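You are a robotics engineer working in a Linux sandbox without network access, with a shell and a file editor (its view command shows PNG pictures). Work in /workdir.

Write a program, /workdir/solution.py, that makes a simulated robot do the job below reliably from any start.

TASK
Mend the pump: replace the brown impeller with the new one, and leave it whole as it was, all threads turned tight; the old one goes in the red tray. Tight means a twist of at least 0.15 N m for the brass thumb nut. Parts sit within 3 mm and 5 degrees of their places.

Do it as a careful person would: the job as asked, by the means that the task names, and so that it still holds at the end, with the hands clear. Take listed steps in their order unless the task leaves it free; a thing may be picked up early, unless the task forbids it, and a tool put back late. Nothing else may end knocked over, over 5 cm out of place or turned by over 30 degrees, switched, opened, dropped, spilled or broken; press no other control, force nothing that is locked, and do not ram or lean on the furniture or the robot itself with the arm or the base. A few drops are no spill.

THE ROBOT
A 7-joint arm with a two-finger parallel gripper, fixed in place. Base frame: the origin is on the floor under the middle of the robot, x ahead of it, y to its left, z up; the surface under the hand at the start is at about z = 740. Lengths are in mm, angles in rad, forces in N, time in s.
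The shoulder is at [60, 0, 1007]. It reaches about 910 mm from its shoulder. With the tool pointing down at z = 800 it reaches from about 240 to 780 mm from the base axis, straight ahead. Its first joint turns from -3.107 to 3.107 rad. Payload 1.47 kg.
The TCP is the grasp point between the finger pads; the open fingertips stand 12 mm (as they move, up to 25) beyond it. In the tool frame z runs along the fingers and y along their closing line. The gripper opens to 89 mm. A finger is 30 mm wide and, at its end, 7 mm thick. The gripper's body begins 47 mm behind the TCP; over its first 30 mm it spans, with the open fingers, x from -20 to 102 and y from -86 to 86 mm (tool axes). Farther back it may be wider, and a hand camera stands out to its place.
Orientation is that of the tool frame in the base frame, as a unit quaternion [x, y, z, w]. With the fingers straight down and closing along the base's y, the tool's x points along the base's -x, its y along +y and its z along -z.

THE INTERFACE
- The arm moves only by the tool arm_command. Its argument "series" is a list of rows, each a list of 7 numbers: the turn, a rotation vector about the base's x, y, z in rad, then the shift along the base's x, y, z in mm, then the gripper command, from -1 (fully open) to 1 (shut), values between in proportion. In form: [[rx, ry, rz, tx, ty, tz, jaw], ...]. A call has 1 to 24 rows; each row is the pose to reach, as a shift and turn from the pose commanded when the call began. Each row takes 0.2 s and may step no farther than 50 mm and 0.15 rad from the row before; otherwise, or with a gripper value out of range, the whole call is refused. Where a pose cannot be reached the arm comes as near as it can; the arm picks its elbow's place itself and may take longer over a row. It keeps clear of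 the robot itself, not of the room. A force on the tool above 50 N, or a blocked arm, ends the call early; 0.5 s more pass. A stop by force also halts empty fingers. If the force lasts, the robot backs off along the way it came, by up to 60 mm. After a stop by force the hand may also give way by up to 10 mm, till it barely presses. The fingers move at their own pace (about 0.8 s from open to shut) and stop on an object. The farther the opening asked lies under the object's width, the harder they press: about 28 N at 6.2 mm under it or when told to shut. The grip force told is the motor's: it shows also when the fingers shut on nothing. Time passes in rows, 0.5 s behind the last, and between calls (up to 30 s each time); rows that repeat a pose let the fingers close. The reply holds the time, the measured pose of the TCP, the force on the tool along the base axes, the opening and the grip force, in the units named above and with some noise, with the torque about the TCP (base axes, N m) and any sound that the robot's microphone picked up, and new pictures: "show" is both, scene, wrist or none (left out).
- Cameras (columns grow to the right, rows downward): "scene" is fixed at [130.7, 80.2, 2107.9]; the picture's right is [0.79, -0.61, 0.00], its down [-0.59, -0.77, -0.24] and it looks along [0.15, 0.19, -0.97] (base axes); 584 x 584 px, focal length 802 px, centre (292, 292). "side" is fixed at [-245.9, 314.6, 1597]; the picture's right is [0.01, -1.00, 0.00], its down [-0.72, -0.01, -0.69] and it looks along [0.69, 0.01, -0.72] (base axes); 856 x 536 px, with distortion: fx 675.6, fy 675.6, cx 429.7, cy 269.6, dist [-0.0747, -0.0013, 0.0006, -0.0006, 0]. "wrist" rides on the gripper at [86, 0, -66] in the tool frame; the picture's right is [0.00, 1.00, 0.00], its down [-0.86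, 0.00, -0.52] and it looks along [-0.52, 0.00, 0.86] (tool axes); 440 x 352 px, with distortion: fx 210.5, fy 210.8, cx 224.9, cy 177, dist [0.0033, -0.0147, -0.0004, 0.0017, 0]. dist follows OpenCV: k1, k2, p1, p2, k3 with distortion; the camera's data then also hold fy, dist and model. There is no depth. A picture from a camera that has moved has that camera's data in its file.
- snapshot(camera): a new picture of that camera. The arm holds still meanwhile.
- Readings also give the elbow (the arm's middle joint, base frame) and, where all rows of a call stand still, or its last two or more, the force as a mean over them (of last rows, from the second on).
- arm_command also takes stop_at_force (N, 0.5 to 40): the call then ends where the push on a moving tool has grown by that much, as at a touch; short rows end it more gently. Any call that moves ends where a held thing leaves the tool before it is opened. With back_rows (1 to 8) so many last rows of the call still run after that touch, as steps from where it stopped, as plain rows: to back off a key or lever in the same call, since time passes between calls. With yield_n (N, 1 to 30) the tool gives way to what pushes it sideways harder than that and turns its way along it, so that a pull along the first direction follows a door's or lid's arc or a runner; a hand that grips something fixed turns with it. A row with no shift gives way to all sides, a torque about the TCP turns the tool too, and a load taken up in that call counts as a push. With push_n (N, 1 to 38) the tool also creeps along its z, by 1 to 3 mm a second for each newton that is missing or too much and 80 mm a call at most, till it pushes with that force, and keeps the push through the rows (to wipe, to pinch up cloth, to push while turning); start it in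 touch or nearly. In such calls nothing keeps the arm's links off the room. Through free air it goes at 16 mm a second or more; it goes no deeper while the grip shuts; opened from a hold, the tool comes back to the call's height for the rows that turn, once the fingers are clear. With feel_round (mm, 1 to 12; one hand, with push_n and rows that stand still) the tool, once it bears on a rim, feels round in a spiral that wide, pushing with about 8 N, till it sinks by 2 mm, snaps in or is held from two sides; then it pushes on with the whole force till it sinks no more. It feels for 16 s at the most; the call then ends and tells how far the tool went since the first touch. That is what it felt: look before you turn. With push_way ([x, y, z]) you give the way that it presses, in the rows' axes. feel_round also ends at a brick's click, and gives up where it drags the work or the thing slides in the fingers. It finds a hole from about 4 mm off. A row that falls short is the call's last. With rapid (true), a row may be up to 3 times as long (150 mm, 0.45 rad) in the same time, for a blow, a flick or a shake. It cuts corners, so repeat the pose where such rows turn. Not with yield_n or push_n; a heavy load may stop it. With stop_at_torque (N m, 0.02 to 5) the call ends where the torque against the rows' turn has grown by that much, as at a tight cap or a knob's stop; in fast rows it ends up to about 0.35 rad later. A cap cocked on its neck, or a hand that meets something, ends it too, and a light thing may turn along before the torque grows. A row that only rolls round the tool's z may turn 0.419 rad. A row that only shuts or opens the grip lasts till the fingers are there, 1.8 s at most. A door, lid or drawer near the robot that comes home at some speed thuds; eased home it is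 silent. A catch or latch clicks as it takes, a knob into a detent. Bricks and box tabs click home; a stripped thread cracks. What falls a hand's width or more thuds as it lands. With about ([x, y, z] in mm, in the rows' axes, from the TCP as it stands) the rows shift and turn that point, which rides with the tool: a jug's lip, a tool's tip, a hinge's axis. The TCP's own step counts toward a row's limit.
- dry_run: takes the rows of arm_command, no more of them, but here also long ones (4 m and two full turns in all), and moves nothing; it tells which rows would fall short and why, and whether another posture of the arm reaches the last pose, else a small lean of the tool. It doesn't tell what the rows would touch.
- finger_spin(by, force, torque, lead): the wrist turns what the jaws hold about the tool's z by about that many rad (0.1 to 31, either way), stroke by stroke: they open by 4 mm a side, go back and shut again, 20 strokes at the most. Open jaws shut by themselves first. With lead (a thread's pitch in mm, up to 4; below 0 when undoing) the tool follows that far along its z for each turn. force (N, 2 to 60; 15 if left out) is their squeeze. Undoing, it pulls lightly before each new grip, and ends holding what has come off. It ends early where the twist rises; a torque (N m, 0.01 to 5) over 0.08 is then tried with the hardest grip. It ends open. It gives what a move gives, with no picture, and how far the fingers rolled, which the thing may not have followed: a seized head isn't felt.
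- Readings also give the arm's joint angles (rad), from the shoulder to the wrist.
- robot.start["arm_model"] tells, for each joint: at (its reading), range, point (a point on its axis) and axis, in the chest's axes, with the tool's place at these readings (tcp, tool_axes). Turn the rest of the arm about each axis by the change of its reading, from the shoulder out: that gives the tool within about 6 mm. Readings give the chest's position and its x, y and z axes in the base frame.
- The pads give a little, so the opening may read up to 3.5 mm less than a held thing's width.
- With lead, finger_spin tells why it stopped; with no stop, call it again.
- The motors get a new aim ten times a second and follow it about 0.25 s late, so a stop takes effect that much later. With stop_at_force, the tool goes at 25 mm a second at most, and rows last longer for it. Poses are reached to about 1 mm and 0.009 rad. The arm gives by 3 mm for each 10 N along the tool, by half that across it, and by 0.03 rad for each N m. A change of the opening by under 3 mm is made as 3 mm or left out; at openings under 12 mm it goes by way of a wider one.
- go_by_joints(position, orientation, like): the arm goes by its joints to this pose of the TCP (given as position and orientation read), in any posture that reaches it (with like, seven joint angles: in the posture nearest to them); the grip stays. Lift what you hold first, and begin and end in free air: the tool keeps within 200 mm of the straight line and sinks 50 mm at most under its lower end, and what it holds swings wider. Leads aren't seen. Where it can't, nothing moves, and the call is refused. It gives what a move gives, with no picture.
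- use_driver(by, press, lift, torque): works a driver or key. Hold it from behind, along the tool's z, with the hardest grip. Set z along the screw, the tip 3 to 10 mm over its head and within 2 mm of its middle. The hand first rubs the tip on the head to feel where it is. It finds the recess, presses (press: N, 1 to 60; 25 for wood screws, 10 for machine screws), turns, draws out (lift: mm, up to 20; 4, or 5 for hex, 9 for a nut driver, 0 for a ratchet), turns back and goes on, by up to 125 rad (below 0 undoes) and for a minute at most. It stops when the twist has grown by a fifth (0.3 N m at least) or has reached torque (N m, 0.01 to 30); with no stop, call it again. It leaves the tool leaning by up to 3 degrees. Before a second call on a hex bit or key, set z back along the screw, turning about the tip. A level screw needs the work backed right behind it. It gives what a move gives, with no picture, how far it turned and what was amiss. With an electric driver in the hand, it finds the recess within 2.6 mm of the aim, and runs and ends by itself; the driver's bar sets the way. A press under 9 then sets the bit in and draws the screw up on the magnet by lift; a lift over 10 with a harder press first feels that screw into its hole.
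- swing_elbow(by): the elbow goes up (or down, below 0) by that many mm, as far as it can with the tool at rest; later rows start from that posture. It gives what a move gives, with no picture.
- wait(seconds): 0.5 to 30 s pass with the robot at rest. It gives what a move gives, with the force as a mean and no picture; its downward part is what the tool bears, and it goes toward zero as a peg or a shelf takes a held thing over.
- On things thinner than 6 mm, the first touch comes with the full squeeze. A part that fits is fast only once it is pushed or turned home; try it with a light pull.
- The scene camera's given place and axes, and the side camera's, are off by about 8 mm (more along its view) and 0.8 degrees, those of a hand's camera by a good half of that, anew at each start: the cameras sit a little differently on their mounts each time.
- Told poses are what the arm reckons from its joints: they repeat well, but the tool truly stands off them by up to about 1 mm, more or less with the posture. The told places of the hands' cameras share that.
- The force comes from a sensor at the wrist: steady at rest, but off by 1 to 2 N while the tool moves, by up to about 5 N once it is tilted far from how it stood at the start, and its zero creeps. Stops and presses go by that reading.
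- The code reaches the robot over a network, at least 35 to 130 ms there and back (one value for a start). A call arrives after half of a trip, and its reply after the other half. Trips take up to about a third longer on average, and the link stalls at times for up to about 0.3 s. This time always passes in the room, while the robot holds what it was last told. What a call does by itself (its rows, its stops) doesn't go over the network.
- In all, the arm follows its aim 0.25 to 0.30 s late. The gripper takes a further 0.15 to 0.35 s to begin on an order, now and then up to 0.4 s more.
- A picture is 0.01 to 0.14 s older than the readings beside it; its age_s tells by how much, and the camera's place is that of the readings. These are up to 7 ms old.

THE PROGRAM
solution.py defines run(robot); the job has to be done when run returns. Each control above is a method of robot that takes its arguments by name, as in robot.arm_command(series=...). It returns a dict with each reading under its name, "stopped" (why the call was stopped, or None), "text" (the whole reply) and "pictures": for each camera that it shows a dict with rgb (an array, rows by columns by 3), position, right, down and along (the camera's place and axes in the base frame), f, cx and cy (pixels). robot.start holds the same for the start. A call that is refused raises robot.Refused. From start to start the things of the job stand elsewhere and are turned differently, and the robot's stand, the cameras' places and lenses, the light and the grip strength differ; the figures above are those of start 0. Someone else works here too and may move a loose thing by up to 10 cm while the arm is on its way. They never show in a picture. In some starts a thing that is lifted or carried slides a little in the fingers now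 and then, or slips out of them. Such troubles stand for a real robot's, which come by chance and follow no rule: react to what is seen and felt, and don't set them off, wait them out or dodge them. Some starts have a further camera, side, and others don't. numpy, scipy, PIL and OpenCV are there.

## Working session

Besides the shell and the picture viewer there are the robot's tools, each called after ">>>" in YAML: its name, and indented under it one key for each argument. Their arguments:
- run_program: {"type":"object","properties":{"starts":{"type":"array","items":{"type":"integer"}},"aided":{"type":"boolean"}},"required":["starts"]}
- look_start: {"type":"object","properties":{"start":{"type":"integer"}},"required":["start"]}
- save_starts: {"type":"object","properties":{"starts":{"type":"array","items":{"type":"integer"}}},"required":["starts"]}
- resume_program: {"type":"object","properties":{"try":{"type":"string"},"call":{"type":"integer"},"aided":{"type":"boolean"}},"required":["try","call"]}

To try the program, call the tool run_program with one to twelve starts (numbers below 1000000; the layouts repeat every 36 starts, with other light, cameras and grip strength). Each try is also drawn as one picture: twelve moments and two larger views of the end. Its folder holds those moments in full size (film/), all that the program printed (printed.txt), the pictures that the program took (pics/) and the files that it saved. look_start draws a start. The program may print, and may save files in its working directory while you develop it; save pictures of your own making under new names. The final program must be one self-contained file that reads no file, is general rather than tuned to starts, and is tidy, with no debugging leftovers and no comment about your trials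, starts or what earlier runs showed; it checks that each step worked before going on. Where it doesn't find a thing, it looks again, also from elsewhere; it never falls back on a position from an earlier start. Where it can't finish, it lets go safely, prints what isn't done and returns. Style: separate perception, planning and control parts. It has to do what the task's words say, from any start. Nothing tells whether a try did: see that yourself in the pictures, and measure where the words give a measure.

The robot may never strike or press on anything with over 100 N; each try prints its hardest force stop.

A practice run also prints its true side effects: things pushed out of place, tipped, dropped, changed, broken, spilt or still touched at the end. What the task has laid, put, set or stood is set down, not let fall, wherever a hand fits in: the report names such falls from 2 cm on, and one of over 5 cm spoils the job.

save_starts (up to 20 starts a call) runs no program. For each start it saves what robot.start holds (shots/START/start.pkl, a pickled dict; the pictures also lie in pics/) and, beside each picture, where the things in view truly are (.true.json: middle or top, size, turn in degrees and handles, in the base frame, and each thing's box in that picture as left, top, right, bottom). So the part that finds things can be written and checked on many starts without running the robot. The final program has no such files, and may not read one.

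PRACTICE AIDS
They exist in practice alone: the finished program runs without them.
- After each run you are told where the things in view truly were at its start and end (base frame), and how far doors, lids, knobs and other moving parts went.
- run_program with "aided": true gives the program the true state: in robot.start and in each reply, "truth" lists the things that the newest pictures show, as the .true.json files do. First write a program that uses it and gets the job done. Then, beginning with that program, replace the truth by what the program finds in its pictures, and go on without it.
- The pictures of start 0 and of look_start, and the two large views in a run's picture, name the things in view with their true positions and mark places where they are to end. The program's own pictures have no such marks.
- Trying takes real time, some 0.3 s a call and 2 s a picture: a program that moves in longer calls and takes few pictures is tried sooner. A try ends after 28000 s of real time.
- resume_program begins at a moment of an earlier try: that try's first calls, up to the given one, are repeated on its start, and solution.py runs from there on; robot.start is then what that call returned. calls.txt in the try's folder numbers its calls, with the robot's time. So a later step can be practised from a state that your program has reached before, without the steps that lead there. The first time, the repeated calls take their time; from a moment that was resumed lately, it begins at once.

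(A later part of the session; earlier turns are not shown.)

```bash
cd /workdir; cat > dev/tr.sh <<'E'
#!/bin/bash
# tr.sh run from_step to_step : compact trace
awk -v a="$2" -v b="${3:-$2}" '/^===== STEP/{s=$3} s>=a && s<=b' runs/$1/trace.txt | sed 's/STOP stopped in row \([0-9]*\): the force on the tool changed.*asked; th/STOP\1 /; s/ q=[^ ]*//; s/stop_at_force/saf/; s/stop_at_torque/sat/; s/ tl=0\.[0-5]//; s/  */ /g; s/^\([0-9]*\) [a-z_]*\.\([a-z_]*\.[a-z_]*\)/\1 \2/; s/, /,/g; s/'"'"'//g' | cut -c1-${W:-200}
E
chmod +x dev/tr.sh; grep "=====\|END" runs/018_start11/trace.txt; dev/tr.sh 018_start11 8 13 | grep -v "PIC\|spot" | head -230
```

```text
===== STEP 0 find the pump after call 0 real 0s
===== STEP 1 find the new impeller and the red tray after call 19 real 31s
===== STEP 2 take off the strainer after call 29 real 59s
===== STEP 3 bring the pump into reach after call 47 real 90s
===== STEP 4 take off the first nut after call 47 real 90s
===== STEP 5 take off the second nut after call 118 real 290s
===== STEP 6 take off the cover after call 188 real 536s
===== STEP 7 put the brown impeller in the red tray after call 206 real 562s
===== STEP 8 press on the new impeller after call 221 real 586s
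===== STEP 9 put on the cover after call 327 real 756s
===== STEP 10 screw on the second nut after call 353 real 793s
===== STEP 11 screw on the first nut after call 440 real 1245s
===== STEP 12 put the pump back in its place after call 525 real 1689s
===== STEP 13 press on the strainer after call 525 real 1689s
END 555 real 1757s
===== STEP 8 press on the new impeller after call 221 real 586s
222 travel.move t=390.9 n=20 p=[-157.7,260.8,927.8] r=44.9 F=[0.3,0.6,-0.2] Tz=-0.01 g=30.4/0.0 out of reach,approached as far as the arm can: row 18 (row 18: the arm would meet the robots body; short
223 travel.move t=391.7 n=1 p=[-157.1,261.2,928.0] r=44.9 F=[0.2,0.4,0.1] Tz=0.0 g=30.4/0.0 m[0.17,0.37,0.05]
224 travel.move t=393.1 n=2 p=[-227.0,232.0,927.7] r=45.0 F=[0.2,-0.2,-0.2] Tz=-0.01 g=30.4/0.0 
226 travel.move t=395.6 n=7 p=[-272.1,242.0,928.1] r=84.9 F=[0.2,0.7,0.1] Tz=0.0 g=30.4/0.1 m[0.03,0.52,0.12]
228 travel.move t=399.3 n=13 p=[110.9,526.4,988.2] r=0.3 F=[0.0,0.6,-0.4] Tz=-0.01 g=30.4/0.1 m[0.71,0.7,-0.15]
230 travel.move t=403.7 n=12 p=[215.9,456.2,987.6] r=74.9 F=[-0.5,0.5,0.1] Tz=0.0 g=30.4/0.0 m[0.02,0.4,0.05]
232 travel.move t=407.5 n=9 p=[339.8,453.3,987.8] r=126.4 F=[0.1,0.2,0.2] Tz=0.0 g=30.4/0.1 m[0.33,0.31,0.16]
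234 travel.move t=410.6 n=7 p=[443.8,456.5,988.1] r=160.7 F=[0.1,0.5,-0.1] Tz=0.0 g=30.4/0.0 m[0.41,0.41,0.05]
236 travel.move t=413.6 n=9 p=[502.6,367.4,988.5] r=109.2 F=[0.3,0.5,0.1] Tz=-0.01 g=30.4/0.0 m[0.14,0.34,0.0]
238 travel.move t=419.4 n=19 p=[-241.5,316.4,927.9] r=45.0 F=[0.4,0.4,0.3] Tz=0.0 g=30.4/0.0 m[-0.43,0.34,0.29]
240 travel.move t=421.8 n=7 p=[-282.2,311.7,928.5] r=84.9 F=[0.2,0.4,0.0] Tz=0.0 g=30.4/0.0 m[0.21,0.41,0.01]
PRINT While trying to press on the new impeller: the new impeller is not to be seen.
242 recover.open t=423.4 n=1 p=[-282.1,311.7,928.4] r=85.3 F=[0.1,0.4,-0.4] Tz=0.0 g=42.3/0.1 m[0.11,0.42,-0.21]
243 recover.move t=424.2 n=1 p=[-282.1,311.7,928.4] r=85.3 F=[0.2,0.4,-0.4] Tz=0.0 g=42.3/0.1 m[0.09,0.42,-0.33]
244 pick_up.open t=425.4 n=1 p=[-282.1,311.7,928.4] r=85.3 F=[0.1,0.4,-0.3] Tz=0.0 g=30.4/0.1 m[0.07,0.43,-0.32]
245 travel.move t=427.6 n=8 p=[-387.0,332.4,927.8] r=44.5 F=[0.4,0.1,0.5] Tz=-0.01 g=30.4/0.0 m[-0.26,0.14,0.31]
247 travel.move t=430.1 n=7 p=[-381.5,321.9,927.1] r=84.8 F=[0.2,0.6,-0.2] Tz=-0.01 g=30.4/0.0 m[0.11,0.49,-0.17]
249 travel.move t=433.9 n=14 p=[111.3,526.4,987.8] r=-0.2 F=[0.0,0.5,0.3] Tz=-0.01 g=30.4/0.1 m[0.92,0.39,0.24]
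251 travel.move t=438.1 n=12 p=[216.4,455.8,987.8] r=74.3 F=[-0.1,0.5,-0.3] Tz=0.0 g=30.4/0.0 m[-0.05,0.35,-0.37]
253 travel.move t=441.8 n=9 p=[340.4,453.2,987.6] r=126.0 F=[-0.1,0.4,0.2] Tz=0.0 g=30.4/0.1 m[0.09,0.38,-0.08]
255 travel.move t=444.9 n=7 p=[444.2,456.0,987.4] r=160.7 F=[0.0,0.5,-0.1] Tz=0.0 g=30.4/0.0 m[0.3,0.46,0.16]
257 travel.move t=447.8 n=9 p=[502.3,367.0,987.6] r=109.0 F=[-0.2,0.4,-0.1] Tz=-0.01 g=30.4/0.0 m[-0.15,0.11,0.12]
259 travel.move t=452.2 n=12 p=[271.0,30.6,927.1] r=44.6 F=[-0.2,0.5,0.0] Tz=0.0 g=30.4/0.0 m[-0.77,-0.15,-0.23]
261 travel.move t=454.8 n=8 p=[340.0,-113.9,927.6] r=84.6 F=[0.0,0.4,0.3] Tz=0.0 g=30.4/0.0 m[0.19,0.0,0.26]
PRINT While trying to press on the new impeller: the new impeller is not to be seen.
263 recover.open t=456.4 n=1 p=[340.0,-113.9,927.7] r=84.6 F=[0.0,0.4,0.4] Tz=0.0 g=42.3/0.0 m[0.02,0.35,0.37]
264 recover.move t=457.3 n=1 p=[340.0,-113.9,927.7] r=84.6 F=[0.0,0.4,0.4] Tz=0.0 g=42.3/0.0 
265 pick_up.open t=458.5 n=1 p=[340.0,-113.9,927.7] r=84.6 F=[0.0,0.3,0.4] Tz=0.0 g=30.4/0.1 m[0.02,0.32,0.36]
266 travel.move t=460.5 n=7 p=[288.0,-176.0,928.2] r=45.3 F=[-0.1,0.0,0.4] Tz=0.0 g=30.4/0.1 m[0.07,0.07,0.2]
268 travel.move t=462.9 n=7 p=[421.3,-256.6,927.8] r=85.1 F=[-0.3,0.4,0.4] Tz=0.0 g=30.4/0.1 m[0.14,-0.06,0.24]
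270 travel.move t=468.7 n=20 p=[110.9,526.5,987.5] r=0.3 F=[-0.1,0.3,0.4] Tz=0.0 g=30.4/0.0 
271 travel.move t=469.5 n=1 p=[110.9,526.5,987.6] r=0.3 F=[0.0,0.3,0.2] Tz=0.0 g=30.4/0.1 m[0.0,0.26,0.27]
273 travel.move t=473.9 n=12 p=[216.5,456.0,988.2] r=75.0 F=[0.0,0.2,0.1] Tz=0.0 g=30.4/0.1 m[0.12,-0.01,0.06]
275 travel.move t=477.6 n=9 p=[340.5,453.6,987.8] r=126.7 F=[0.0,-0.1,0.0] Tz=0.0 g=30.4/0.0 m[0.21,-0.01,0.1]
277 travel.move t=481.4 n=7 p=[444.4,456.7,988.5] r=160.9 F=[-0.1,-0.1,0.3] Tz=0.0 g=30.4/0.0 m[0.12,0.01,0.21]
279 travel.move t=484.4 n=9 p=[503.1,367.4,988.2] r=109.3 F=[-0.1,0.2,-0.1] Tz=-0.01 g=30.4/0.1 m[0.05,0.13,0.0]
281 travel.move t=489.2 n=19 p=[-77.5,267.6,939.1] r=57.0 F=[0.1,0.5,0.0] Tz=0.0 g=30.4/0.1 out of reach,approached as far as the arm can: row 14 (row 14: the arm would meet the robots body; short by 
282 travel.move t=491.7 n=3 p=[-209.4,245.2,927.1] r=44.9 F=[0.2,-0.1,0.0] Tz=0.0 g=30.4/0.0 
284 travel.move t=494.2 n=8 p=[-245.9,255.7,928.0] r=85.1 F=[0.3,0.0,-0.2] Tz=0.0 g=30.4/0.2 m[0.19,0.04,-0.21]
PRINT While trying to press on the new impeller: the new impeller is not to be seen.
286 recover.open t=495.8 n=1 p=[-245.9,255.8,928.0] r=85.1 F=[0.3,0.1,-0.3] Tz=0.0 g=42.0/0.0 m[0.35,0.13,-0.23]
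287 recover.move t=496.6 n=1 p=[-245.8,255.8,928.0] r=85.1 F=[0.4,0.1,-0.2] Tz=0.0 g=42.0/0.1 m[0.33,0.14,-0.24]
288 pick_up.open t=497.9 n=1 p=[-245.9,255.8,928.0] r=85.1 F=[0.3,0.2,-0.3] Tz=0.0 g=30.4/0.2 m[0.33,0.13,-0.24]
289 travel.move t=500.1 n=8 p=[-304.2,135.8,928.1] r=45.0 F=[0.0,0.6,0.0] Tz=0.0 g=30.1/0.0 m[0.09,0.25,0.02]
291 travel.move t=502.5 n=7 p=[-397.1,63.6,927.9] r=85.1 F=[0.2,0.1,0.4] Tz=-0.01 g=30.1/0.0 m[-0.2,0.08,0.26]
293 travel.move t=507.4 n=18 p=[111.6,526.6,988.3] r=0.3 F=[0.1,0.2,0.3] Tz=-0.01 g=30.1/0.1 m[0.52,0.64,-0.06]
295 travel.move t=511.7 n=12 p=[216.3,456.3,988.6] r=74.3 F=[0.0,0.1,-0.2] Tz=-0.01 g=30.1/0.0 m[0.01,0.04,-0.15]
297 travel.move t=515.4 n=9 p=[340.4,453.7,987.9] r=126.3 F=[-0.2,-0.2,0.2] Tz=0.0 g=30.1/0.1 m[0.1,0.0,0.22]
299 travel.move t=518.4 n=7 p=[444.2,455.9,988.4] r=160.5 F=[-0.2,0.0,-0.1] Tz=0.0 g=30.1/0.0 m[0.24,0.36,0.02]
301 travel.move t=521.4 n=9 p=[503.2,367.2,988.1] r=109.3 F=[-0.2,0.0,0.2] Tz=0.0 g=30.1/0.0 m[0.11,-0.04,0.21]
303 travel.move t=526.1 n=14 p=[65.2,620.1,928.2] r=44.7 F=[0.3,-0.1,-0.1] Tz=-0.01 g=30.4/0.1 m[-0.14,0.63,0.17]
305 travel.move t=529.3 n=12 p=[107.6,661.8,820.7] r=102.2 F=[-0.5,0.1,0.0] Tz=-0.01 g=30.4/0.1 
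 fit pick_up [108.24 661.47 746.66] yaw=11.0 tilt=0.0 e=0.95 c=0.99 sh=0.94 S=0.94 d [0.28 0.13 2.51]
307 grasp.move t=530.1 n=1 p=[107.8,661.8,806.7] r=102.1 F=[-0.1,0.2,0.5] Tz=0.0 g=30.1/0.1 
308 touch.rise t=532.2 n=7 p=[108.5,661.9,786.4] r=102.1 F=[-0.1,-0.3,0.3] Tz=0.0 g=30.1/0.1 {saf: 5} 
309 grasp.trim t=533.0 n=1 p=[107.5,660.6,786.4] r=102.1 F=[0.0,0.0,0.1] Tz=0.0 g=30.1/0.1 
310 grasp.trim t=533.8 n=1 p=[108.5,662.0,785.4] r=102.6 F=[-0.1,0.0,0.0] Tz=0.0 g=30.1/0.0 
311 grasp.trim t=534.6 n=1 p=[108.1,661.8,786.9] r=102.1 F=[0.0,-0.1,-0.1] Tz=0.0 g=30.1/0.1 
312 grip.open t=536.6 n=1 p=[107.9,661.8,786.8] r=102.1 F=[0.1,0.0,-0.1] Tz=0.0 g=16.1/27.8 m[0.11,-0.08,-0.05]
 grasped new impeller [-0.54 0. 40.13] 91.06
313 pick_up.rise t=537.8 n=3 p=[107.8,661.6,801.6] r=102.1 F=[-0.1,0.3,0.3] Tz=0.0 g=16.1/28.4 
314 travel.move t=541.6 n=16 p=[173.5,528.0,943.9] r=44.9 F=[0.3,0.3,-0.1] Tz=-0.01 g=16.1/27.7 m[0.07,-0.09,0.0]
316 insert.move t=543.0 n=3 p=[217.1,571.6,919.0] r=44.9 F=[-0.2,0.2,-0.4] Tz=0.0 g=16.1/27.6 
 fit measure_pump [217.07 571.07 744.98] yaw=-45.1 tilt=0.0 e=0.84 c=0.98 sh=0.70 S=0.83 d [ 0.3 0.48 -0.02]
 fit measure_held [218. 572.37 878.76] yaw=-46.1 tilt=0.3 e=0.67 c=0.46 sh=0.57 S=0.45 d [ 1.16 1.01 -0.1 ]
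 in_hand new impeller [ 1. 0.11 40.25] 91.04 0.36
318 insert.move t=543.9 n=1 p=[215.5,570.4,911.2] r=44.9 F=[0.1,0.2,-0.1] Tz=0.0 g=16.1/28.2 
319 insert.trim t=544.7 n=1 p=[216.5,570.3,910.8] r=44.8 F=[-0.3,0.1,-0.4] Tz=0.0 g=16.1/28.0 
320 touch.rise t=548.7 n=17 p=[217.1,570.5,894.0] r=44.9 F=[0.2,-0.1,0.0] Tz=0.0 g=16.1/28.3 {saf: 3} 
 above_seat new impeller 4.26 [0.93 0.19]
 above_seat new impeller 4.26 [0.93 0.19]
321 press.rest t=551.7 n=12 p=[217.1,571.0,892.6] r=44.9 F=[0.5,-2.1,10.6] Tz=0.0 g=16.1/28.0 {push_n: 10,yield_n: 2} m[0.39,-1.73,9.09]
 above_seat new impeller 2.85 [0.6 0.64]
322 press.rest t=554.7 n=12 p=[217.0,570.5,891.7] r=44.9 tl=0.7 F=[0.7,-0.9,20.3] Tz=0.0 g=16.1/27.8 {push_n: 20,yield_n: 2} m[0.68,-1.88,18.39] | heard: snap
 above_seat new impeller 1.96 [0.53 0.5 ]
323 press.rest t=557.7 n=12 p=[217.0,570.6,887.4] r=45.0 tl=0.8 F=[0.8,-1.4,28.8] Tz=0.01 g=16.1/27.9 {push_n: 30,yield_n: 2} m[0.81,-1.57,27.47]
 above_seat new impeller -2.33 [0.64 0.74]
324 press.rest t=560.7 n=12 p=[217.0,570.6,887.4] r=45.0 tl=1.2 F=[0.9,0.0,37.1] Tz=-0.01 g=16.1/27.7 {push_n: 38,yield_n: 2} m[0.9,-0.97,36.82]
 above_seat new impeller -2.33 [0.62 0.99]
325 leave.open t=563.0 n=1 p=[217.1,570.6,887.4] r=45.0 tl=0.9 F=[0.3,-0.1,-0.1] Tz=0.0 g=30.1/0.1 m[0.16,-0.05,0.15]
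326 leave.move t=565.6 n=10 p=[216.3,568.2,906.2] r=44.9 tl=1.4 F=[0.3,0.0,0.4] Tz=-0.01 g=30.1/0.0 
327 leave.move t=567.4 n=6 p=[216.3,569.6,932.9] r=44.7 F=[0.4,-0.4,-0.2] Tz=0.0 g=30.1/0.1 
===== STEP 9 put on the cover after call 327 real 756s
328 pick_up.open t=568.6 n=1 p=[216.4,569.5,932.7] r=44.7 F=[0.3,-0.5,0.1] Tz=0.0 g=50.0/0.2 m[0.3,-0.51,-0.08]
329 travel.move t=571.4 n=11 p=[545.7,362.0,928.2] r=44.8 F=[0.0,-0.3,-0.1] Tz=0.0 g=50.0/0.1 m[0.65,-0.4,-0.22]
331 travel.move t=573.4 n=6 p=[589.5,405.8,806.5] r=44.0 F=[0.0,-0.1,0.0] Tz=0.0 g=50.0/0.0 
 fit pick_up [588.42 405.62 739.83] yaw=-45.4 tilt=0.0 e=0.79 c=1.00 sh=0.99 S=0.79 d [-0.44 -0.28 0.83]
333 grasp.move t=574.4 n=1 p=[588.9,405.1,790.9] r=44.0 F=[-0.1,0.1,0.2] Tz=0.0 g=50.0/0.0 
334 touch.rise t=576.4 n=7 p=[588.6,405.1,772.7] r=44.0 F=[-0.3,-0.1,0.0] Tz=0.0 g=50.0/0.0 {saf: 5} 
335 grasp.trim t=577.2 n=1 p=[588.5,405.2,772.6] r=44.0 F=[-0.3,-0.3,0.1] Tz=0.0 g=50.0/0.0 
336 grasp.trim t=578.0 n=1 p=[588.2,406.2,772.6] r=44.0 F=[0.0,-0.1,0.0] Tz=-0.01 g=50.0/0.0 
337 grasp.trim t=578.9 n=1 p=[588.7,404.9,772.6] r=44.0 F=[0.1,0.2,-0.1] Tz=0.0 g=50.0/0.0 
338 grip.open t=580.6 n=1 p=[588.7,405.0,772.5] r=44.0 F=[0.2,0.1,-0.3] Tz=0.0 g=33.9/24.8 m[0.12,0.1,-0.24]
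 grasped cover [ 0.43 0. 32.66] 89.48
339 pick_up.rise t=581.8 n=3 p=[588.8,404.8,788.3] r=44.0 F=[0.2,-0.2,0.4] Tz=-0.01 g=33.9/24.3 
340 travel.move t=586.4 n=20 p=[202.0,520.1,935.5] r=44.5 F=[-0.3,-0.1,-0.5] Tz=0.0 g=33.9/24.8 
341 travel.move t=587.6 n=3 p=[174.9,527.9,934.5] r=44.8 F=[-0.1,-0.3,-0.2] Tz=0.0 g=33.9/24.6 m[-0.25,-0.03,-0.2]
343 insert.move t=588.8 n=2 p=[215.8,569.5,923.2] r=44.4 F=[-0.6,0.0,-0.2] Tz=0.0 g=33.9/24.6 
 fit measure_pump [216.2 571.06 745.14] yaw=-45.2 tilt=0.0 e=0.88 c=0.98 sh=0.34 S=0.86 d [-0.09 0.57 0.14]
 fit measure_held [216.34 569.58 890.53] yaw=-45.1 tilt=0.1 e=0.80 c=1.00 sh=0.82 S=0.80 d [ 0.31 -0.04 -0.01]
 in_hand cover [ 0.62 0.25 32.67] 89.54 0.41
345 insert.move t=589.7 n=1 p=[215.7,569.9,915.4] r=44.3 F=[0.3,-0.1,-0.2] Tz=0.0 g=33.9/24.6 
346 insert.trim t=590.5 n=1 p=[215.8,570.8,915.0] r=44.3 F=[0.3,-0.2,-0.4] Tz=0.0 g=33.9/25.0 
347 insert.trim t=591.3 n=1 p=[215.6,570.7,915.7] r=44.3 F=[0.0,0.0,-0.5] Tz=-0.01 g=33.9/24.2 
348 insert.trim t=592.1 n=1 p=[215.1,571.1,916.8] r=44.4 F=[-0.1,-0.1,-0.3] Tz=0.0 g=33.9/24.9 
349 touch.rise t=596.8 n=19 p=[215.7,571.1,898.9] r=44.3 F=[-0.1,0.1,0.6] Tz=0.0 g=33.9/24.7 {saf: 3} STOP19 e commanded pose now lies on the r 
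 above_seat cover 1.24 [0.29 0.23]
 above_seat cover 1.24 [0.29 0.23]
 above_seat cover 1.24 [0.29 0.23]
350 fit_cover.rest t=599.5 n=10 p=[215.7,571.2,898.6] r=44.4 F=[0.1,-1.4,7.7] Tz=0.01 g=33.9/24.2 {push_n: 8,yield_n: 2} m[0.16,-1.26,6.88]
351 leave.open t=601.3 n=1 p=[215.7,571.1,898.6] r=44.4 F=[-0.2,0.2,0.2] Tz=0.01 g=50.0/0.1 m[-0.18,0.18,0.35]
352 leave.move t=603.5 n=8 p=[215.2,570.5,928.8] r=43.8 F=[0.1,-0.1,0.1] Tz=0.0 g=50.0/0.1 
353 leave.move t=604.3 n=1 p=[216.3,570.7,934.0] r=44.3 F=[-0.2,0.1,0.1] Tz=0.0 g=50.0/0.2 
===== STEP 10 screw on the second nut after call 353 real 793s
354 pick_up.open t=605.7 n=1 p=[216.2,570.7,934.0] r=44.8 F=[-0.1,0.1,0.1] Tz=-0.01 g=34.6/0.1 m[-0.11,0.13,0.07]
355 travel.move t=608.7 n=12 p=[429.2,327.3,936.1] r=44.8 F=[-0.1,0.0,0.6] Tz=0.0 g=34.6/0.1 m[0.4,-0.21,0.46]
357 travel.move t=610.9 n=7 p=[472.9,369.9,798.9] r=44.8 F=[0.3,0.0,-0.1] Tz=0.0 g=34.6/0.1 
 fit pick_up [473.6 370.5 740.37] yaw=-44.7 tilt=0.0 e=0.91 c=0.68 sh=0.81 S=0.74 d [0.12 0.07 1.36]
359 grasp.move t=611.8 n=1 p=[473.9,370.2,784.6] r=44.8 F=[-0.1,0.0,0.1] Tz=0.0 g=34.6/0.0 
360 touch.rise t=613.6 n=6 p=[474.1,370.6,768.1] r=44.8 F=[-0.1,-0.1,0.2] Tz=0.0 g=34.6/0.2 {saf: 5} 
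361 grasp.trim t=614.4 n=1 p=[473.2,370.9,768.4] r=44.8 F=[-0.1,-0.2,0.2] Tz=0.0 g=34.6/0.1 
362 grasp.trim t=615.2 n=1 p=[473.4,369.9,768.3] r=44.8 F=[0.1,0.1,0.4] Tz=0.0 g=34.6/0.2 
363 grasp.trim t=616.0 n=1 p=[473.8,371.1,768.2] r=44.8 F=[0.1,0.1,0.1] Tz=0.0 g=34.6/0.0 
364 grip.open t=617.4 n=1 p=[473.9,371.0,768.2] r=44.8 F=[0.1,0.0,0.0] Tz=0.0 g=22.8/24.6 m[0.07,0.07,-0.03]
 grasped thumb nut [-0.65 0. 27.83] 89.45
365 pick_up.rise t=618.6 n=3 p=[473.8,371.0,783.4] r=44.8 F=[0.0,0.1,-0.3] Tz=0.0 g=22.8/24.2 
366 travel.move t=623.2 n=20 p=[173.3,529.0,939.5] r=44.9 F=[-0.3,0.1,0.0] Tz=0.0 g=22.8/24.3 
367 travel.move t=624.1 n=1 p=[173.6,528.7,939.4] r=44.9 F=[-0.3,0.1,-0.1] Tz=0.0 g=22.8/24.4 m[-0.27,0.09,-0.11]
369 insert.move t=625.4 n=3 p=[177.3,611.6,919.5] r=45.3 F=[-0.2,-0.3,0.0] Tz=0.0 g=22.8/24.6 
 fit measure_pump [216.49 571.59 744.99] yaw=-45.3 tilt=0.0 e=0.85 c=0.97 sh=0.39 S=0.84 d [ 0.46 0.36 -0.01]
 fit measure_held [176.93 611.16 891.63] yaw=-44.2 tilt=0.3 e=0.75 c=1.00 sh=0.71 S=0.75 d [ 0.05 -0.06 -0.04]
 in_hand thumb nut [-0.65 0.08 27.87] 89.45 0.26
371 insert.move t=626.3 n=1 p=[177.2,611.8,911.2] r=44.8 F=[-0.1,0.0,-0.4] Tz=0.01 g=22.8/24.6 
372 insert.trim t=627.1 n=1 p=[177.8,611.7,911.3] r=44.8 F=[0.1,-0.1,-0.3] Tz=0.0 g=22.8/24.1 
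373 insert.trim t=627.9 n=1 p=[177.6,611.8,910.1] r=44.9 tl=0.7 F=[-0.3,0.4,-0.3] Tz=0.0 g=22.8/24.1 
374 insert.trim t=628.7 n=1 p=[177.5,612.8,910.9] r=44.3 F=[0.1,0.0,-0.2] Tz=0.0 g=22.8/24.0 
375 touch.rise t=630.3 n=9 p=[177.2,611.9,908.9] r=44.4 F=[-0.1,-0.3,0.2] Tz=0.0 g=22.8/24.4 {saf: 3} STOP5 e commanded pose now lies on the ro 
 above_seat thumb nut 11.03 [-0.19 0.1 ]
376 insert.rest t=647.5 n=5 p=[179.2,608.1,902.8] r=44.7 tl=0.8 F=[5.6,2.5,9.0] Tz=0.0 g=22.8/23.7 {push_n: 8,feel_round: 3} m[0.33,-0.18,7.43] | the tool went since the first touch: [2.1,-3.8,-6.1]
 above_seat thumb nut 4.93 [ 1.93 -3.53]
377 fit_nut.spin t=649.7 n=8 p=[177.4,606.1,899.1] r=-76.0 tl=0.9 F=[0.8,-0.4,-3.0] Tz=-0.03 g=22.0/22.4 {push_n: 3} 
378 fit_nut.open t=651.0 n=1 p=[175.4,607.4,902.2] r=-76.0 tl=1.2 F=[-0.2,0.2,0.1] Tz=0.0 g=35.3/0.1 m[0.63,0.01,-1.77]
379 fit_nut.spin t=654.4 n=14 p=[176.0,606.7,901.7] r=-126.1 tl=0.6 F=[0.0,0.1,-0.2] Tz=0.01 g=35.3/0.1 
380 grip.open t=655.8 n=1 p=[176.3,606.5,901.9] r=-126.3 tl=0.6 F=[1.4,-3.1,0.6] Tz=0.0 g=22.8/21.5 m[0.43,-0.95,0.18]
 above_seat thumb nut 4.04 [-0.56 -4.06]
381 fit_nut.spin t=661.8 n=19 p=[176.1,606.5,900.4] r=-75.8 tl=0.8 F=[2.4,-2.6,1.0] Tz=0.03 g=22.8/20.8 {sat: 0.08} 
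382 fit_nut.open t=663.0 n=1 p=[175.1,606.9,900.8] r=-75.3 tl=0.8 F=[0.1,0.3,0.1] Tz=0.0 g=34.3/0.1 m[0.91,-0.49,0.13]
383 fit_nut.spin t=666.5 n=14 p=[175.4,606.9,900.9] r=-125.9 tl=0.7 F=[0.2,0.2,0.3] Tz=0.0 g=34.3/0.1 
384 grip.open t=667.8 n=1 p=[176.1,606.5,900.8] r=-126.0 tl=0.6 F=[0.2,0.0,0.3] Tz=0.0 g=22.8/22.1 m[0.29,-0.22,0.33]
 above_seat thumb nut 2.94 [-0.59 -4.03]
385 fit_nut.spin t=675.0 n=19 p=[175.9,606.5,899.3] r=-75.8 tl=0.8 F=[1.8,-2.9,1.2] Tz=0.02 g=22.8/22.0 {sat: 0.08} 
386 fit_nut.open t=676.2 n=1 p=[175.6,607.4,900.2] r=-75.5 tl=1.1 F=[-0.1,0.2,0.3] Tz=0.0 g=34.6/0.0 m[0.45,-0.81,0.54]
387 fit_nut.spin t=679.7 n=14 p=[175.3,606.9,899.8] r=-125.7 tl=0.6 F=[-0.1,0.1,0.0] Tz=0.01 g=34.6/0.1 
388 grip.open t=681.6 n=1 p=[175.8,606.6,900.0] r=-125.9 tl=0.7 F=[0.2,-0.1,0.2] Tz=0.03 g=22.4/21.3 m[0.21,-0.32,0.23]
 above_seat thumb nut 2.14 [-0.92 -3.88]
389 fit_nut.spin t=686.1 n=19 p=[175.9,606.4,898.6] r=-75.8 tl=1.1 F=[1.8,-3.2,1.5] Tz=0.02 g=22.4/21.6 {sat: 0.08} 
390 fit_nut.open t=687.7 n=1 p=[175.8,606.4,898.6] r=-76.0 tl=1.0 F=[-0.3,0.2,0.1] Tz=0.01 g=35.3/0.0 m[0.34,0.07,0.11]
391 fit_nut.spin t=691.2 n=14 p=[175.8,606.9,899.1] r=-125.8 tl=0.7 F=[0.1,-0.3,-0.1] Tz=0.01 g=35.3/0.1 
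392 grip.open t=693.2 n=1 p=[175.9,606.8,899.1] r=-125.9 tl=0.7 F=[0.1,-0.2,-0.1] Tz=0.0 g=22.8/22.3 m[0.1,-0.16,-0.12]
 above_seat thumb nut 1.24 [-1.04 -3.73]
393 fit_nut.spin t=698.8 n=23 p=[175.7,607.3,898.7] r=129.3 tl=0.7 F=[0.3,0.0,0.2] Tz=0.02 g=22.4/21.9 {sat: 0.08} 
394 fit_nut.spin t=704.0 n=23 p=[176.1,607.1,898.3] r=24.8 tl=1.0 F=[0.2,0.1,0.0] Tz=0.01 g=22.4/21.7 {sat: 0.08} 
395 fit_nut.spin t=709.4 n=22 p=[175.8,606.6,897.9] r=-75.5 tl=1.3 F=[0.1,0.1,-0.2] Tz=0.01 g=22.4/20.8 {sat: 0.08} 
396 fit_nut.open t=710.6 n=1 p=[175.8,606.6,897.8] r=-75.5 tl=1.3 F=[0.0,0.0,-0.3] Tz=0.0 g=35.3/0.0 m[0.08,0.05,-0.28]
397 fit_nut.spin t=714.2 n=14 p=[176.4,606.8,898.3] r=-125.7 tl=0.6 F=[-0.2,0.1,-0.2] Tz=0.0 g=35.3/0.1 
398 grip.open t=716.0 n=1 p=[175.4,606.6,897.9] r=-125.7 tl=0.6 F=[-0.1,0.3,0.1] Tz=-0.01 g=22.8/21.7 m[-0.02,0.13,0.01]
 above_seat thumb nut 0.04 [-1.34 -3.96]
399 fit_nut.spin t=721.6 n=23 p=[175.3,607.5,897.5] r=129.3 tl=0.6 F=[-0.4,4.0,0.2] Tz=0.02 g=22.8/21.6 {sat: 0.08} 
400 fit_nut.spin t=726.8 n=23 p=[176.4,607.0,897.1] r=24.6 tl=1.2 F=[2.2,1.2,0.9] Tz=0.01 g=22.8/22.4 {sat: 0.08} 
401 fit_nut.spin t=731.9 n=22 p=[175.5,606.4,896.5] r=-75.5 tl=0.8 F=[0.6,-2.9,0.4] Tz=0.01 g=22.8/21.5 {sat: 0.08} 
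402 fit_nut.open t=733.1 n=1 p=[176.0,607.0,897.4] r=-75.5 tl=1.3 F=[0.0,-0.3,0.0] Tz=0.0 g=34.6/0.1 m[0.26,-1.23,-0.28]
403 fit_nut.spin t=736.5 n=14 p=[175.6,606.8,897.3] r=-125.9 tl=0.7 F=[-0.2,0.0,-0.1] Tz=-0.01 g=34.6/0.0 
404 grip.open t=737.9 n=1 p=[175.5,606.8,897.2] r=-126.0 tl=0.7 F=[-0.2,0.0,0.0] Tz=0.0 g=22.8/22.1 m[-0.31,0.13,-0.05]
 above_seat thumb nut -0.66 [-1.26 -3.71]
405 fit_nut.spin t=744.3 n=23 p=[175.5,607.4,896.8] r=129.3 tl=0.7 F=[-0.4,0.7,0.3] Tz=-0.01 g=22.8/21.9 {sat: 0.08} 
406 fit_nut.spin t=750.7 n=23 p=[176.0,607.2,896.3] r=24.7 tl=1.0 F=[-0.3,0.2,0.4] Tz=0.02 g=22.8/21.8 {sat: 0.08} 
407 fit_nut.spin t=753.9 n=22 p=[176.0,607.0,896.3] r=-8.1 tl=1.0 F=[-0.5,0.2,0.0] Tz=-0.02 g=22.8/21.4 {sat: 0.08} STOP stopped in row 8: the torque grew by the amount asked; the commanded pose is no
408 fit_nut.rest t=755.1 n=3 p=[176.0,607.0,896.3] r=-8.1 tl=1.0 F=[-0.3,0.2,0.0] Tz=-0.01 g=22.8/21.4 m[-0.31,0.09,0.04]
409 fit_nut.spin t=755.9 n=1 p=[176.0,606.9,896.3] r=-10.1 tl=1.0 F=[-0.3,0.0,0.2] Tz=0.02 g=22.8/21.3 
410 fit_nut.rest t=757.1 n=3 p=[176.0,606.9,896.3] r=-10.1 tl=1.0 F=[-0.2,-0.2,0.1] Tz=0.01 g=22.8/21.2 m[-0.3,-0.06,0.13]
411 fit_nut.spin t=757.9 n=1 p=[176.0,606.9,896.3] r=-12.4 tl=1.0 F=[-0.6,-0.3,0.4] Tz=0.02 g=22.4/21.7 
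412 fit_nut.rest t=759.1 n=3 p=[176.0,606.9,896.3] r=-12.4 tl=1.0 F=[-0.6,-0.3,0.4] Tz=0.01 g=22.4/21.7 m[-0.55,-0.2,0.24]
413 fit_nut.spin t=759.9 n=1 p=[175.9,606.9,896.3] r=-14.7 tl=1.0 F=[0.3,0.2,0.2] Tz=0.03 g=22.4/21.8 
414 fit_nut.rest t=761.1 n=3 p=[175.9,606.9,896.3] r=-14.7 tl=1.0 F=[0.3,0.2,0.2] Tz=0.02 g=22.4/21.6 m[0.31,0.21,0.26]
415 fit_nut.spin t=762.0 n=1 p=[175.9,606.9,896.3] r=-17.0 tl=0.8 F=[0.0,0.2,0.3] Tz=0.02 g=22.4/21.2 
416 fit_nut.rest t=763.2 n=3 p=[175.9,606.9,896.3] r=-17.0 tl=0.8 F=[-0.2,0.2,0.2] Tz=0.02 g=22.4/21.2 m[-0.02,0.1,0.29]
417 fit_nut.spin t=764.1 n=1 p=[176.0,606.9,896.3] r=-19.3 tl=0.9 F=[-0.3,0.1,0.0] Tz=0.07 g=22.4/21.4 
418 fit_nut.rest t=765.3 n=3 p=[176.0,606.9,896.3] r=-19.4 tl=0.9 F=[-0.1,-0.1,0.0] Tz=0.0 g=22.4/21.6 m[-0.17,0.03,0.1]
419 fit_nut.spin t=766.1 n=1 p=[176.1,606.9,896.2] r=-21.6 tl=0.9 F=[-0.5,0.2,0.3] Tz=0.03 g=22.4/21.3 
420 fit_nut.rest t=767.3 n=3 p=[176.1,606.9,896.2] r=-21.6 tl=0.9 F=[-0.3,0.2,0.3] Tz=0.02 g=22.4/21.5 m[-0.34,0.19,0.29]
421 fit_nut.spin t=768.1 n=1 p=[176.1,606.9,896.2] r=-23.8 tl=0.9 F=[-0.1,0.1,0.1] Tz=0.02 g=22.4/21.6 
422 fit_nut.rest t=769.3 n=3 p=[176.1,606.9,896.2] r=-23.8 tl=0.8 F=[-0.1,0.2,0.0] Tz=0.02 g=22.4/21.2 m[-0.02,0.16,-0.03]
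423 fit_nut.spin t=770.1 n=1 p=[176.0,606.9,896.2] r=-26.3 tl=0.8 F=[-0.1,0.1,0.2] Tz=0.01 g=22.4/21.6 
424 fit_nut.rest t=771.3 n=3 p=[176.0,606.9,896.2] r=-26.2 tl=0.8 F=[-0.1,0.2,0.1] Tz=0.01 g=22.4/21.3 m[-0.07,0.08,0.06]
425 fit_nut.spin t=772.1 n=1 p=[176.1,606.9,896.2] r=-28.5 tl=0.8 F=[-0.3,0.2,0.5] Tz=0.02 g=22.4/21.6 
426 fit_nut.rest t=773.4 n=3 p=[176.1,606.9,896.2] r=-28.5 tl=0.8 F=[-0.2,0.3,0.6] Tz=0.02 g=22.4/21.4 m[-0.23,0.21,0.57]
427 fit_nut.spin t=774.2 n=1 p=[176.1,606.9,896.2] r=-30.8 tl=0.8 F=[-0.1,-0.6,0.3] Tz=0.02 g=22.4/21.4 
428 fit_nut.rest t=775.4 n=3 p=[176.1,606.9,896.2] r=-30.8 tl=0.8 F=[0.2,-0.3,0.3] Tz=0.02 g=22.4/21.1 m[0.02,-0.4,0.28]
429 fit_nut.spin t=776.2 n=1 p=[176.1,606.9,896.2] r=-32.9 tl=0.8 F=[-0.1,0.1,0.2] Tz=0.02 g=22.4/21.8 
430 fit_nut.rest t=777.4 n=3 p=[176.1,606.9,896.2] r=-32.9 tl=0.8 F=[-0.2,0.1,0.3] Tz=0.03 g=22.4/21.1 m[-0.13,0.03,0.27]
431 fit_nut.spin t=778.2 n=1 p=[176.1,606.8,896.2] r=-35.6 tl=0.9 F=[-1.1,0.2,0.6] Tz=0.01 g=22.4/21.8 
432 fit_nut.rest t=779.4 n=3 p=[176.1,606.8,896.2] r=-35.5 tl=0.9 F=[-0.6,-0.1,0.0] Tz=0.01 g=22.4/21.2 m[-0.5,0.17,0.13]
433 fit_nut.spin t=780.2 n=1 p=[176.0,606.8,896.2] r=-37.8 tl=0.8 F=[-0.1,0.3,0.7] Tz=0.03 g=22.4/21.9 
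434 fit_nut.rest t=781.4 n=3 p=[176.0,606.8,896.2] r=-37.7 tl=0.9 F=[0.0,0.0,0.4] Tz=0.02 g=22.4/21.5 m[-0.1,-0.01,0.54]
435 fit_nut.spin t=782.2 n=1 p=[176.1,606.8,896.2] r=-39.9 tl=1.1 F=[0.0,0.1,0.0] Tz=0.03 g=22.4/21.1 
436 fit_nut.rest t=783.5 n=3 p=[176.1,606.8,896.2] r=-39.9 tl=0.9 F=[-0.2,-0.1,0.1] Tz=0.03 g=22.4/21.1 m[-0.18,-0.17,-0.01]
437 fit_nut.spin t=784.3 n=1 p=[176.0,606.8,896.2] r=-42.2 tl=1.0 F=[-0.2,0.2,0.1] Tz=0.03 g=22.4/21.4 
438 fit_nut.rest t=785.5 n=3 p=[176.0,606.8,896.2] r=-42.2 tl=0.9 F=[-0.3,0.0,0.1] Tz=0.03 g=22.4/21.4 m[-0.25,0.0,0.06]
439 leave.open t=786.9 n=1 p=[176.0,606.7,896.2] r=-42.2 tl=0.9 F=[-0.3,0.0,0.0] Tz=0.0 g=34.3/0.0 m[-0.24,0.04,0.02]
440 leave.move t=789.9 n=11 p=[177.0,611.8,924.9] r=44.9 F=[0.0,0.1,0.7] Tz=0.0 g=34.3/0.0 
===== STEP 11 screw on the first nut after call 440 real 1245s
441 travel.move t=793.1 n=13 p=[377.1,287.1,936.1] r=44.8 F=[0.1,-0.2,-0.1] Tz=-0.01 g=34.3/0.0 m[0.4,-0.54,0.06]
443 travel.move t=795.3 n=7 p=[420.2,330.6,799.5] r=44.8 F=[0.0,0.1,-0.1] Tz=0.0 g=34.3/0.0 
 fit pick_up [420.63 330.91 740.63] yaw=-44.9 tilt=0.0 e=0.92 c=0.78 sh=0.81 S=0.80 d [ 0.07 -0.02 0.63]
445 grasp.move t=796.2 n=1 p=[420.6,331.0,784.5] r=44.8 F=[0.0,-0.2,0.2] Tz=0.0 g=34.3/0.1 
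446 touch.rise t=798.0 n=6 p=[420.5,330.7,768.6] r=44.8 F=[0.0,0.1,0.4] Tz=0.01 g=34.3/0.1 {saf: 5} 
447 grip.open t=799.8 n=1 p=[420.5,330.6,768.7] r=44.8 F=[0.0,0.1,0.5] Tz=0.01 g=22.8/24.2 m[0.09,0.0,0.47]
 grasped thumb nut [ 0.36 0. 28.07] 89.65
448 pick_up.rise t=801.0 n=3 p=[420.3,330.8,784.1] r=44.8 F=[-0.2,-0.2,-0.3] Tz=0.0 g=22.8/25.0 
449 travel.move t=805.6 n=20 p=[173.4,529.3,939.4] r=44.8 F=[0.2,-0.2,0.0] Tz=0.0 g=22.8/24.3 m[-0.07,0.18,-0.09]
451 insert.move t=807.0 n=3 p=[255.3,530.2,919.1] r=46.3 F=[-0.4,0.2,0.1] Tz=0.0 g=22.8/24.1 
 fit measure_pump [215.67 569.57 745.2 ] yaw=-43.2 tilt=0.0 e=0.77 c=0.99 sh=0.43 S=0.76 d [-0.17 0.52 0.2 ]
 fit measure_held [255.9 530.62 891. ] yaw=-43.4 tilt=0.1 e=0.75 c=0.98 sh=0.71 S=0.74 d [ 0.35 0.16 -0.03]
 in_hand thumb nut [ 0.72 0.14 28.1 ] 89.65 0.11
453 insert.move t=807.9 n=1 p=[255.7,530.4,911.2] r=46.8 F=[-0.1,-0.6,0.0] Tz=0.01 g=22.8/24.3 
454 insert.trim t=808.7 n=1 p=[255.7,531.4,911.0] r=46.8 F=[0.0,-0.2,-0.1] Tz=0.01 g=22.8/24.5 
455 insert.trim t=809.5 n=1 p=[256.0,530.2,911.1] r=46.8 F=[0.1,0.0,-0.3] Tz=0.01 g=22.8/24.9 
456 insert.trim t=810.3 n=1 p=[256.8,531.5,910.6] r=46.8 F=[0.1,-0.2,-0.3] Tz=0.0 g=22.8/24.5 
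457 touch.rise t=811.9 n=9 p=[256.6,531.5,909.2] r=46.8 F=[0.4,-0.6,-0.1] Tz=0.0 g=22.8/24.0 {saf: 3} STOP5 e commanded pose now lies on the ro 
```

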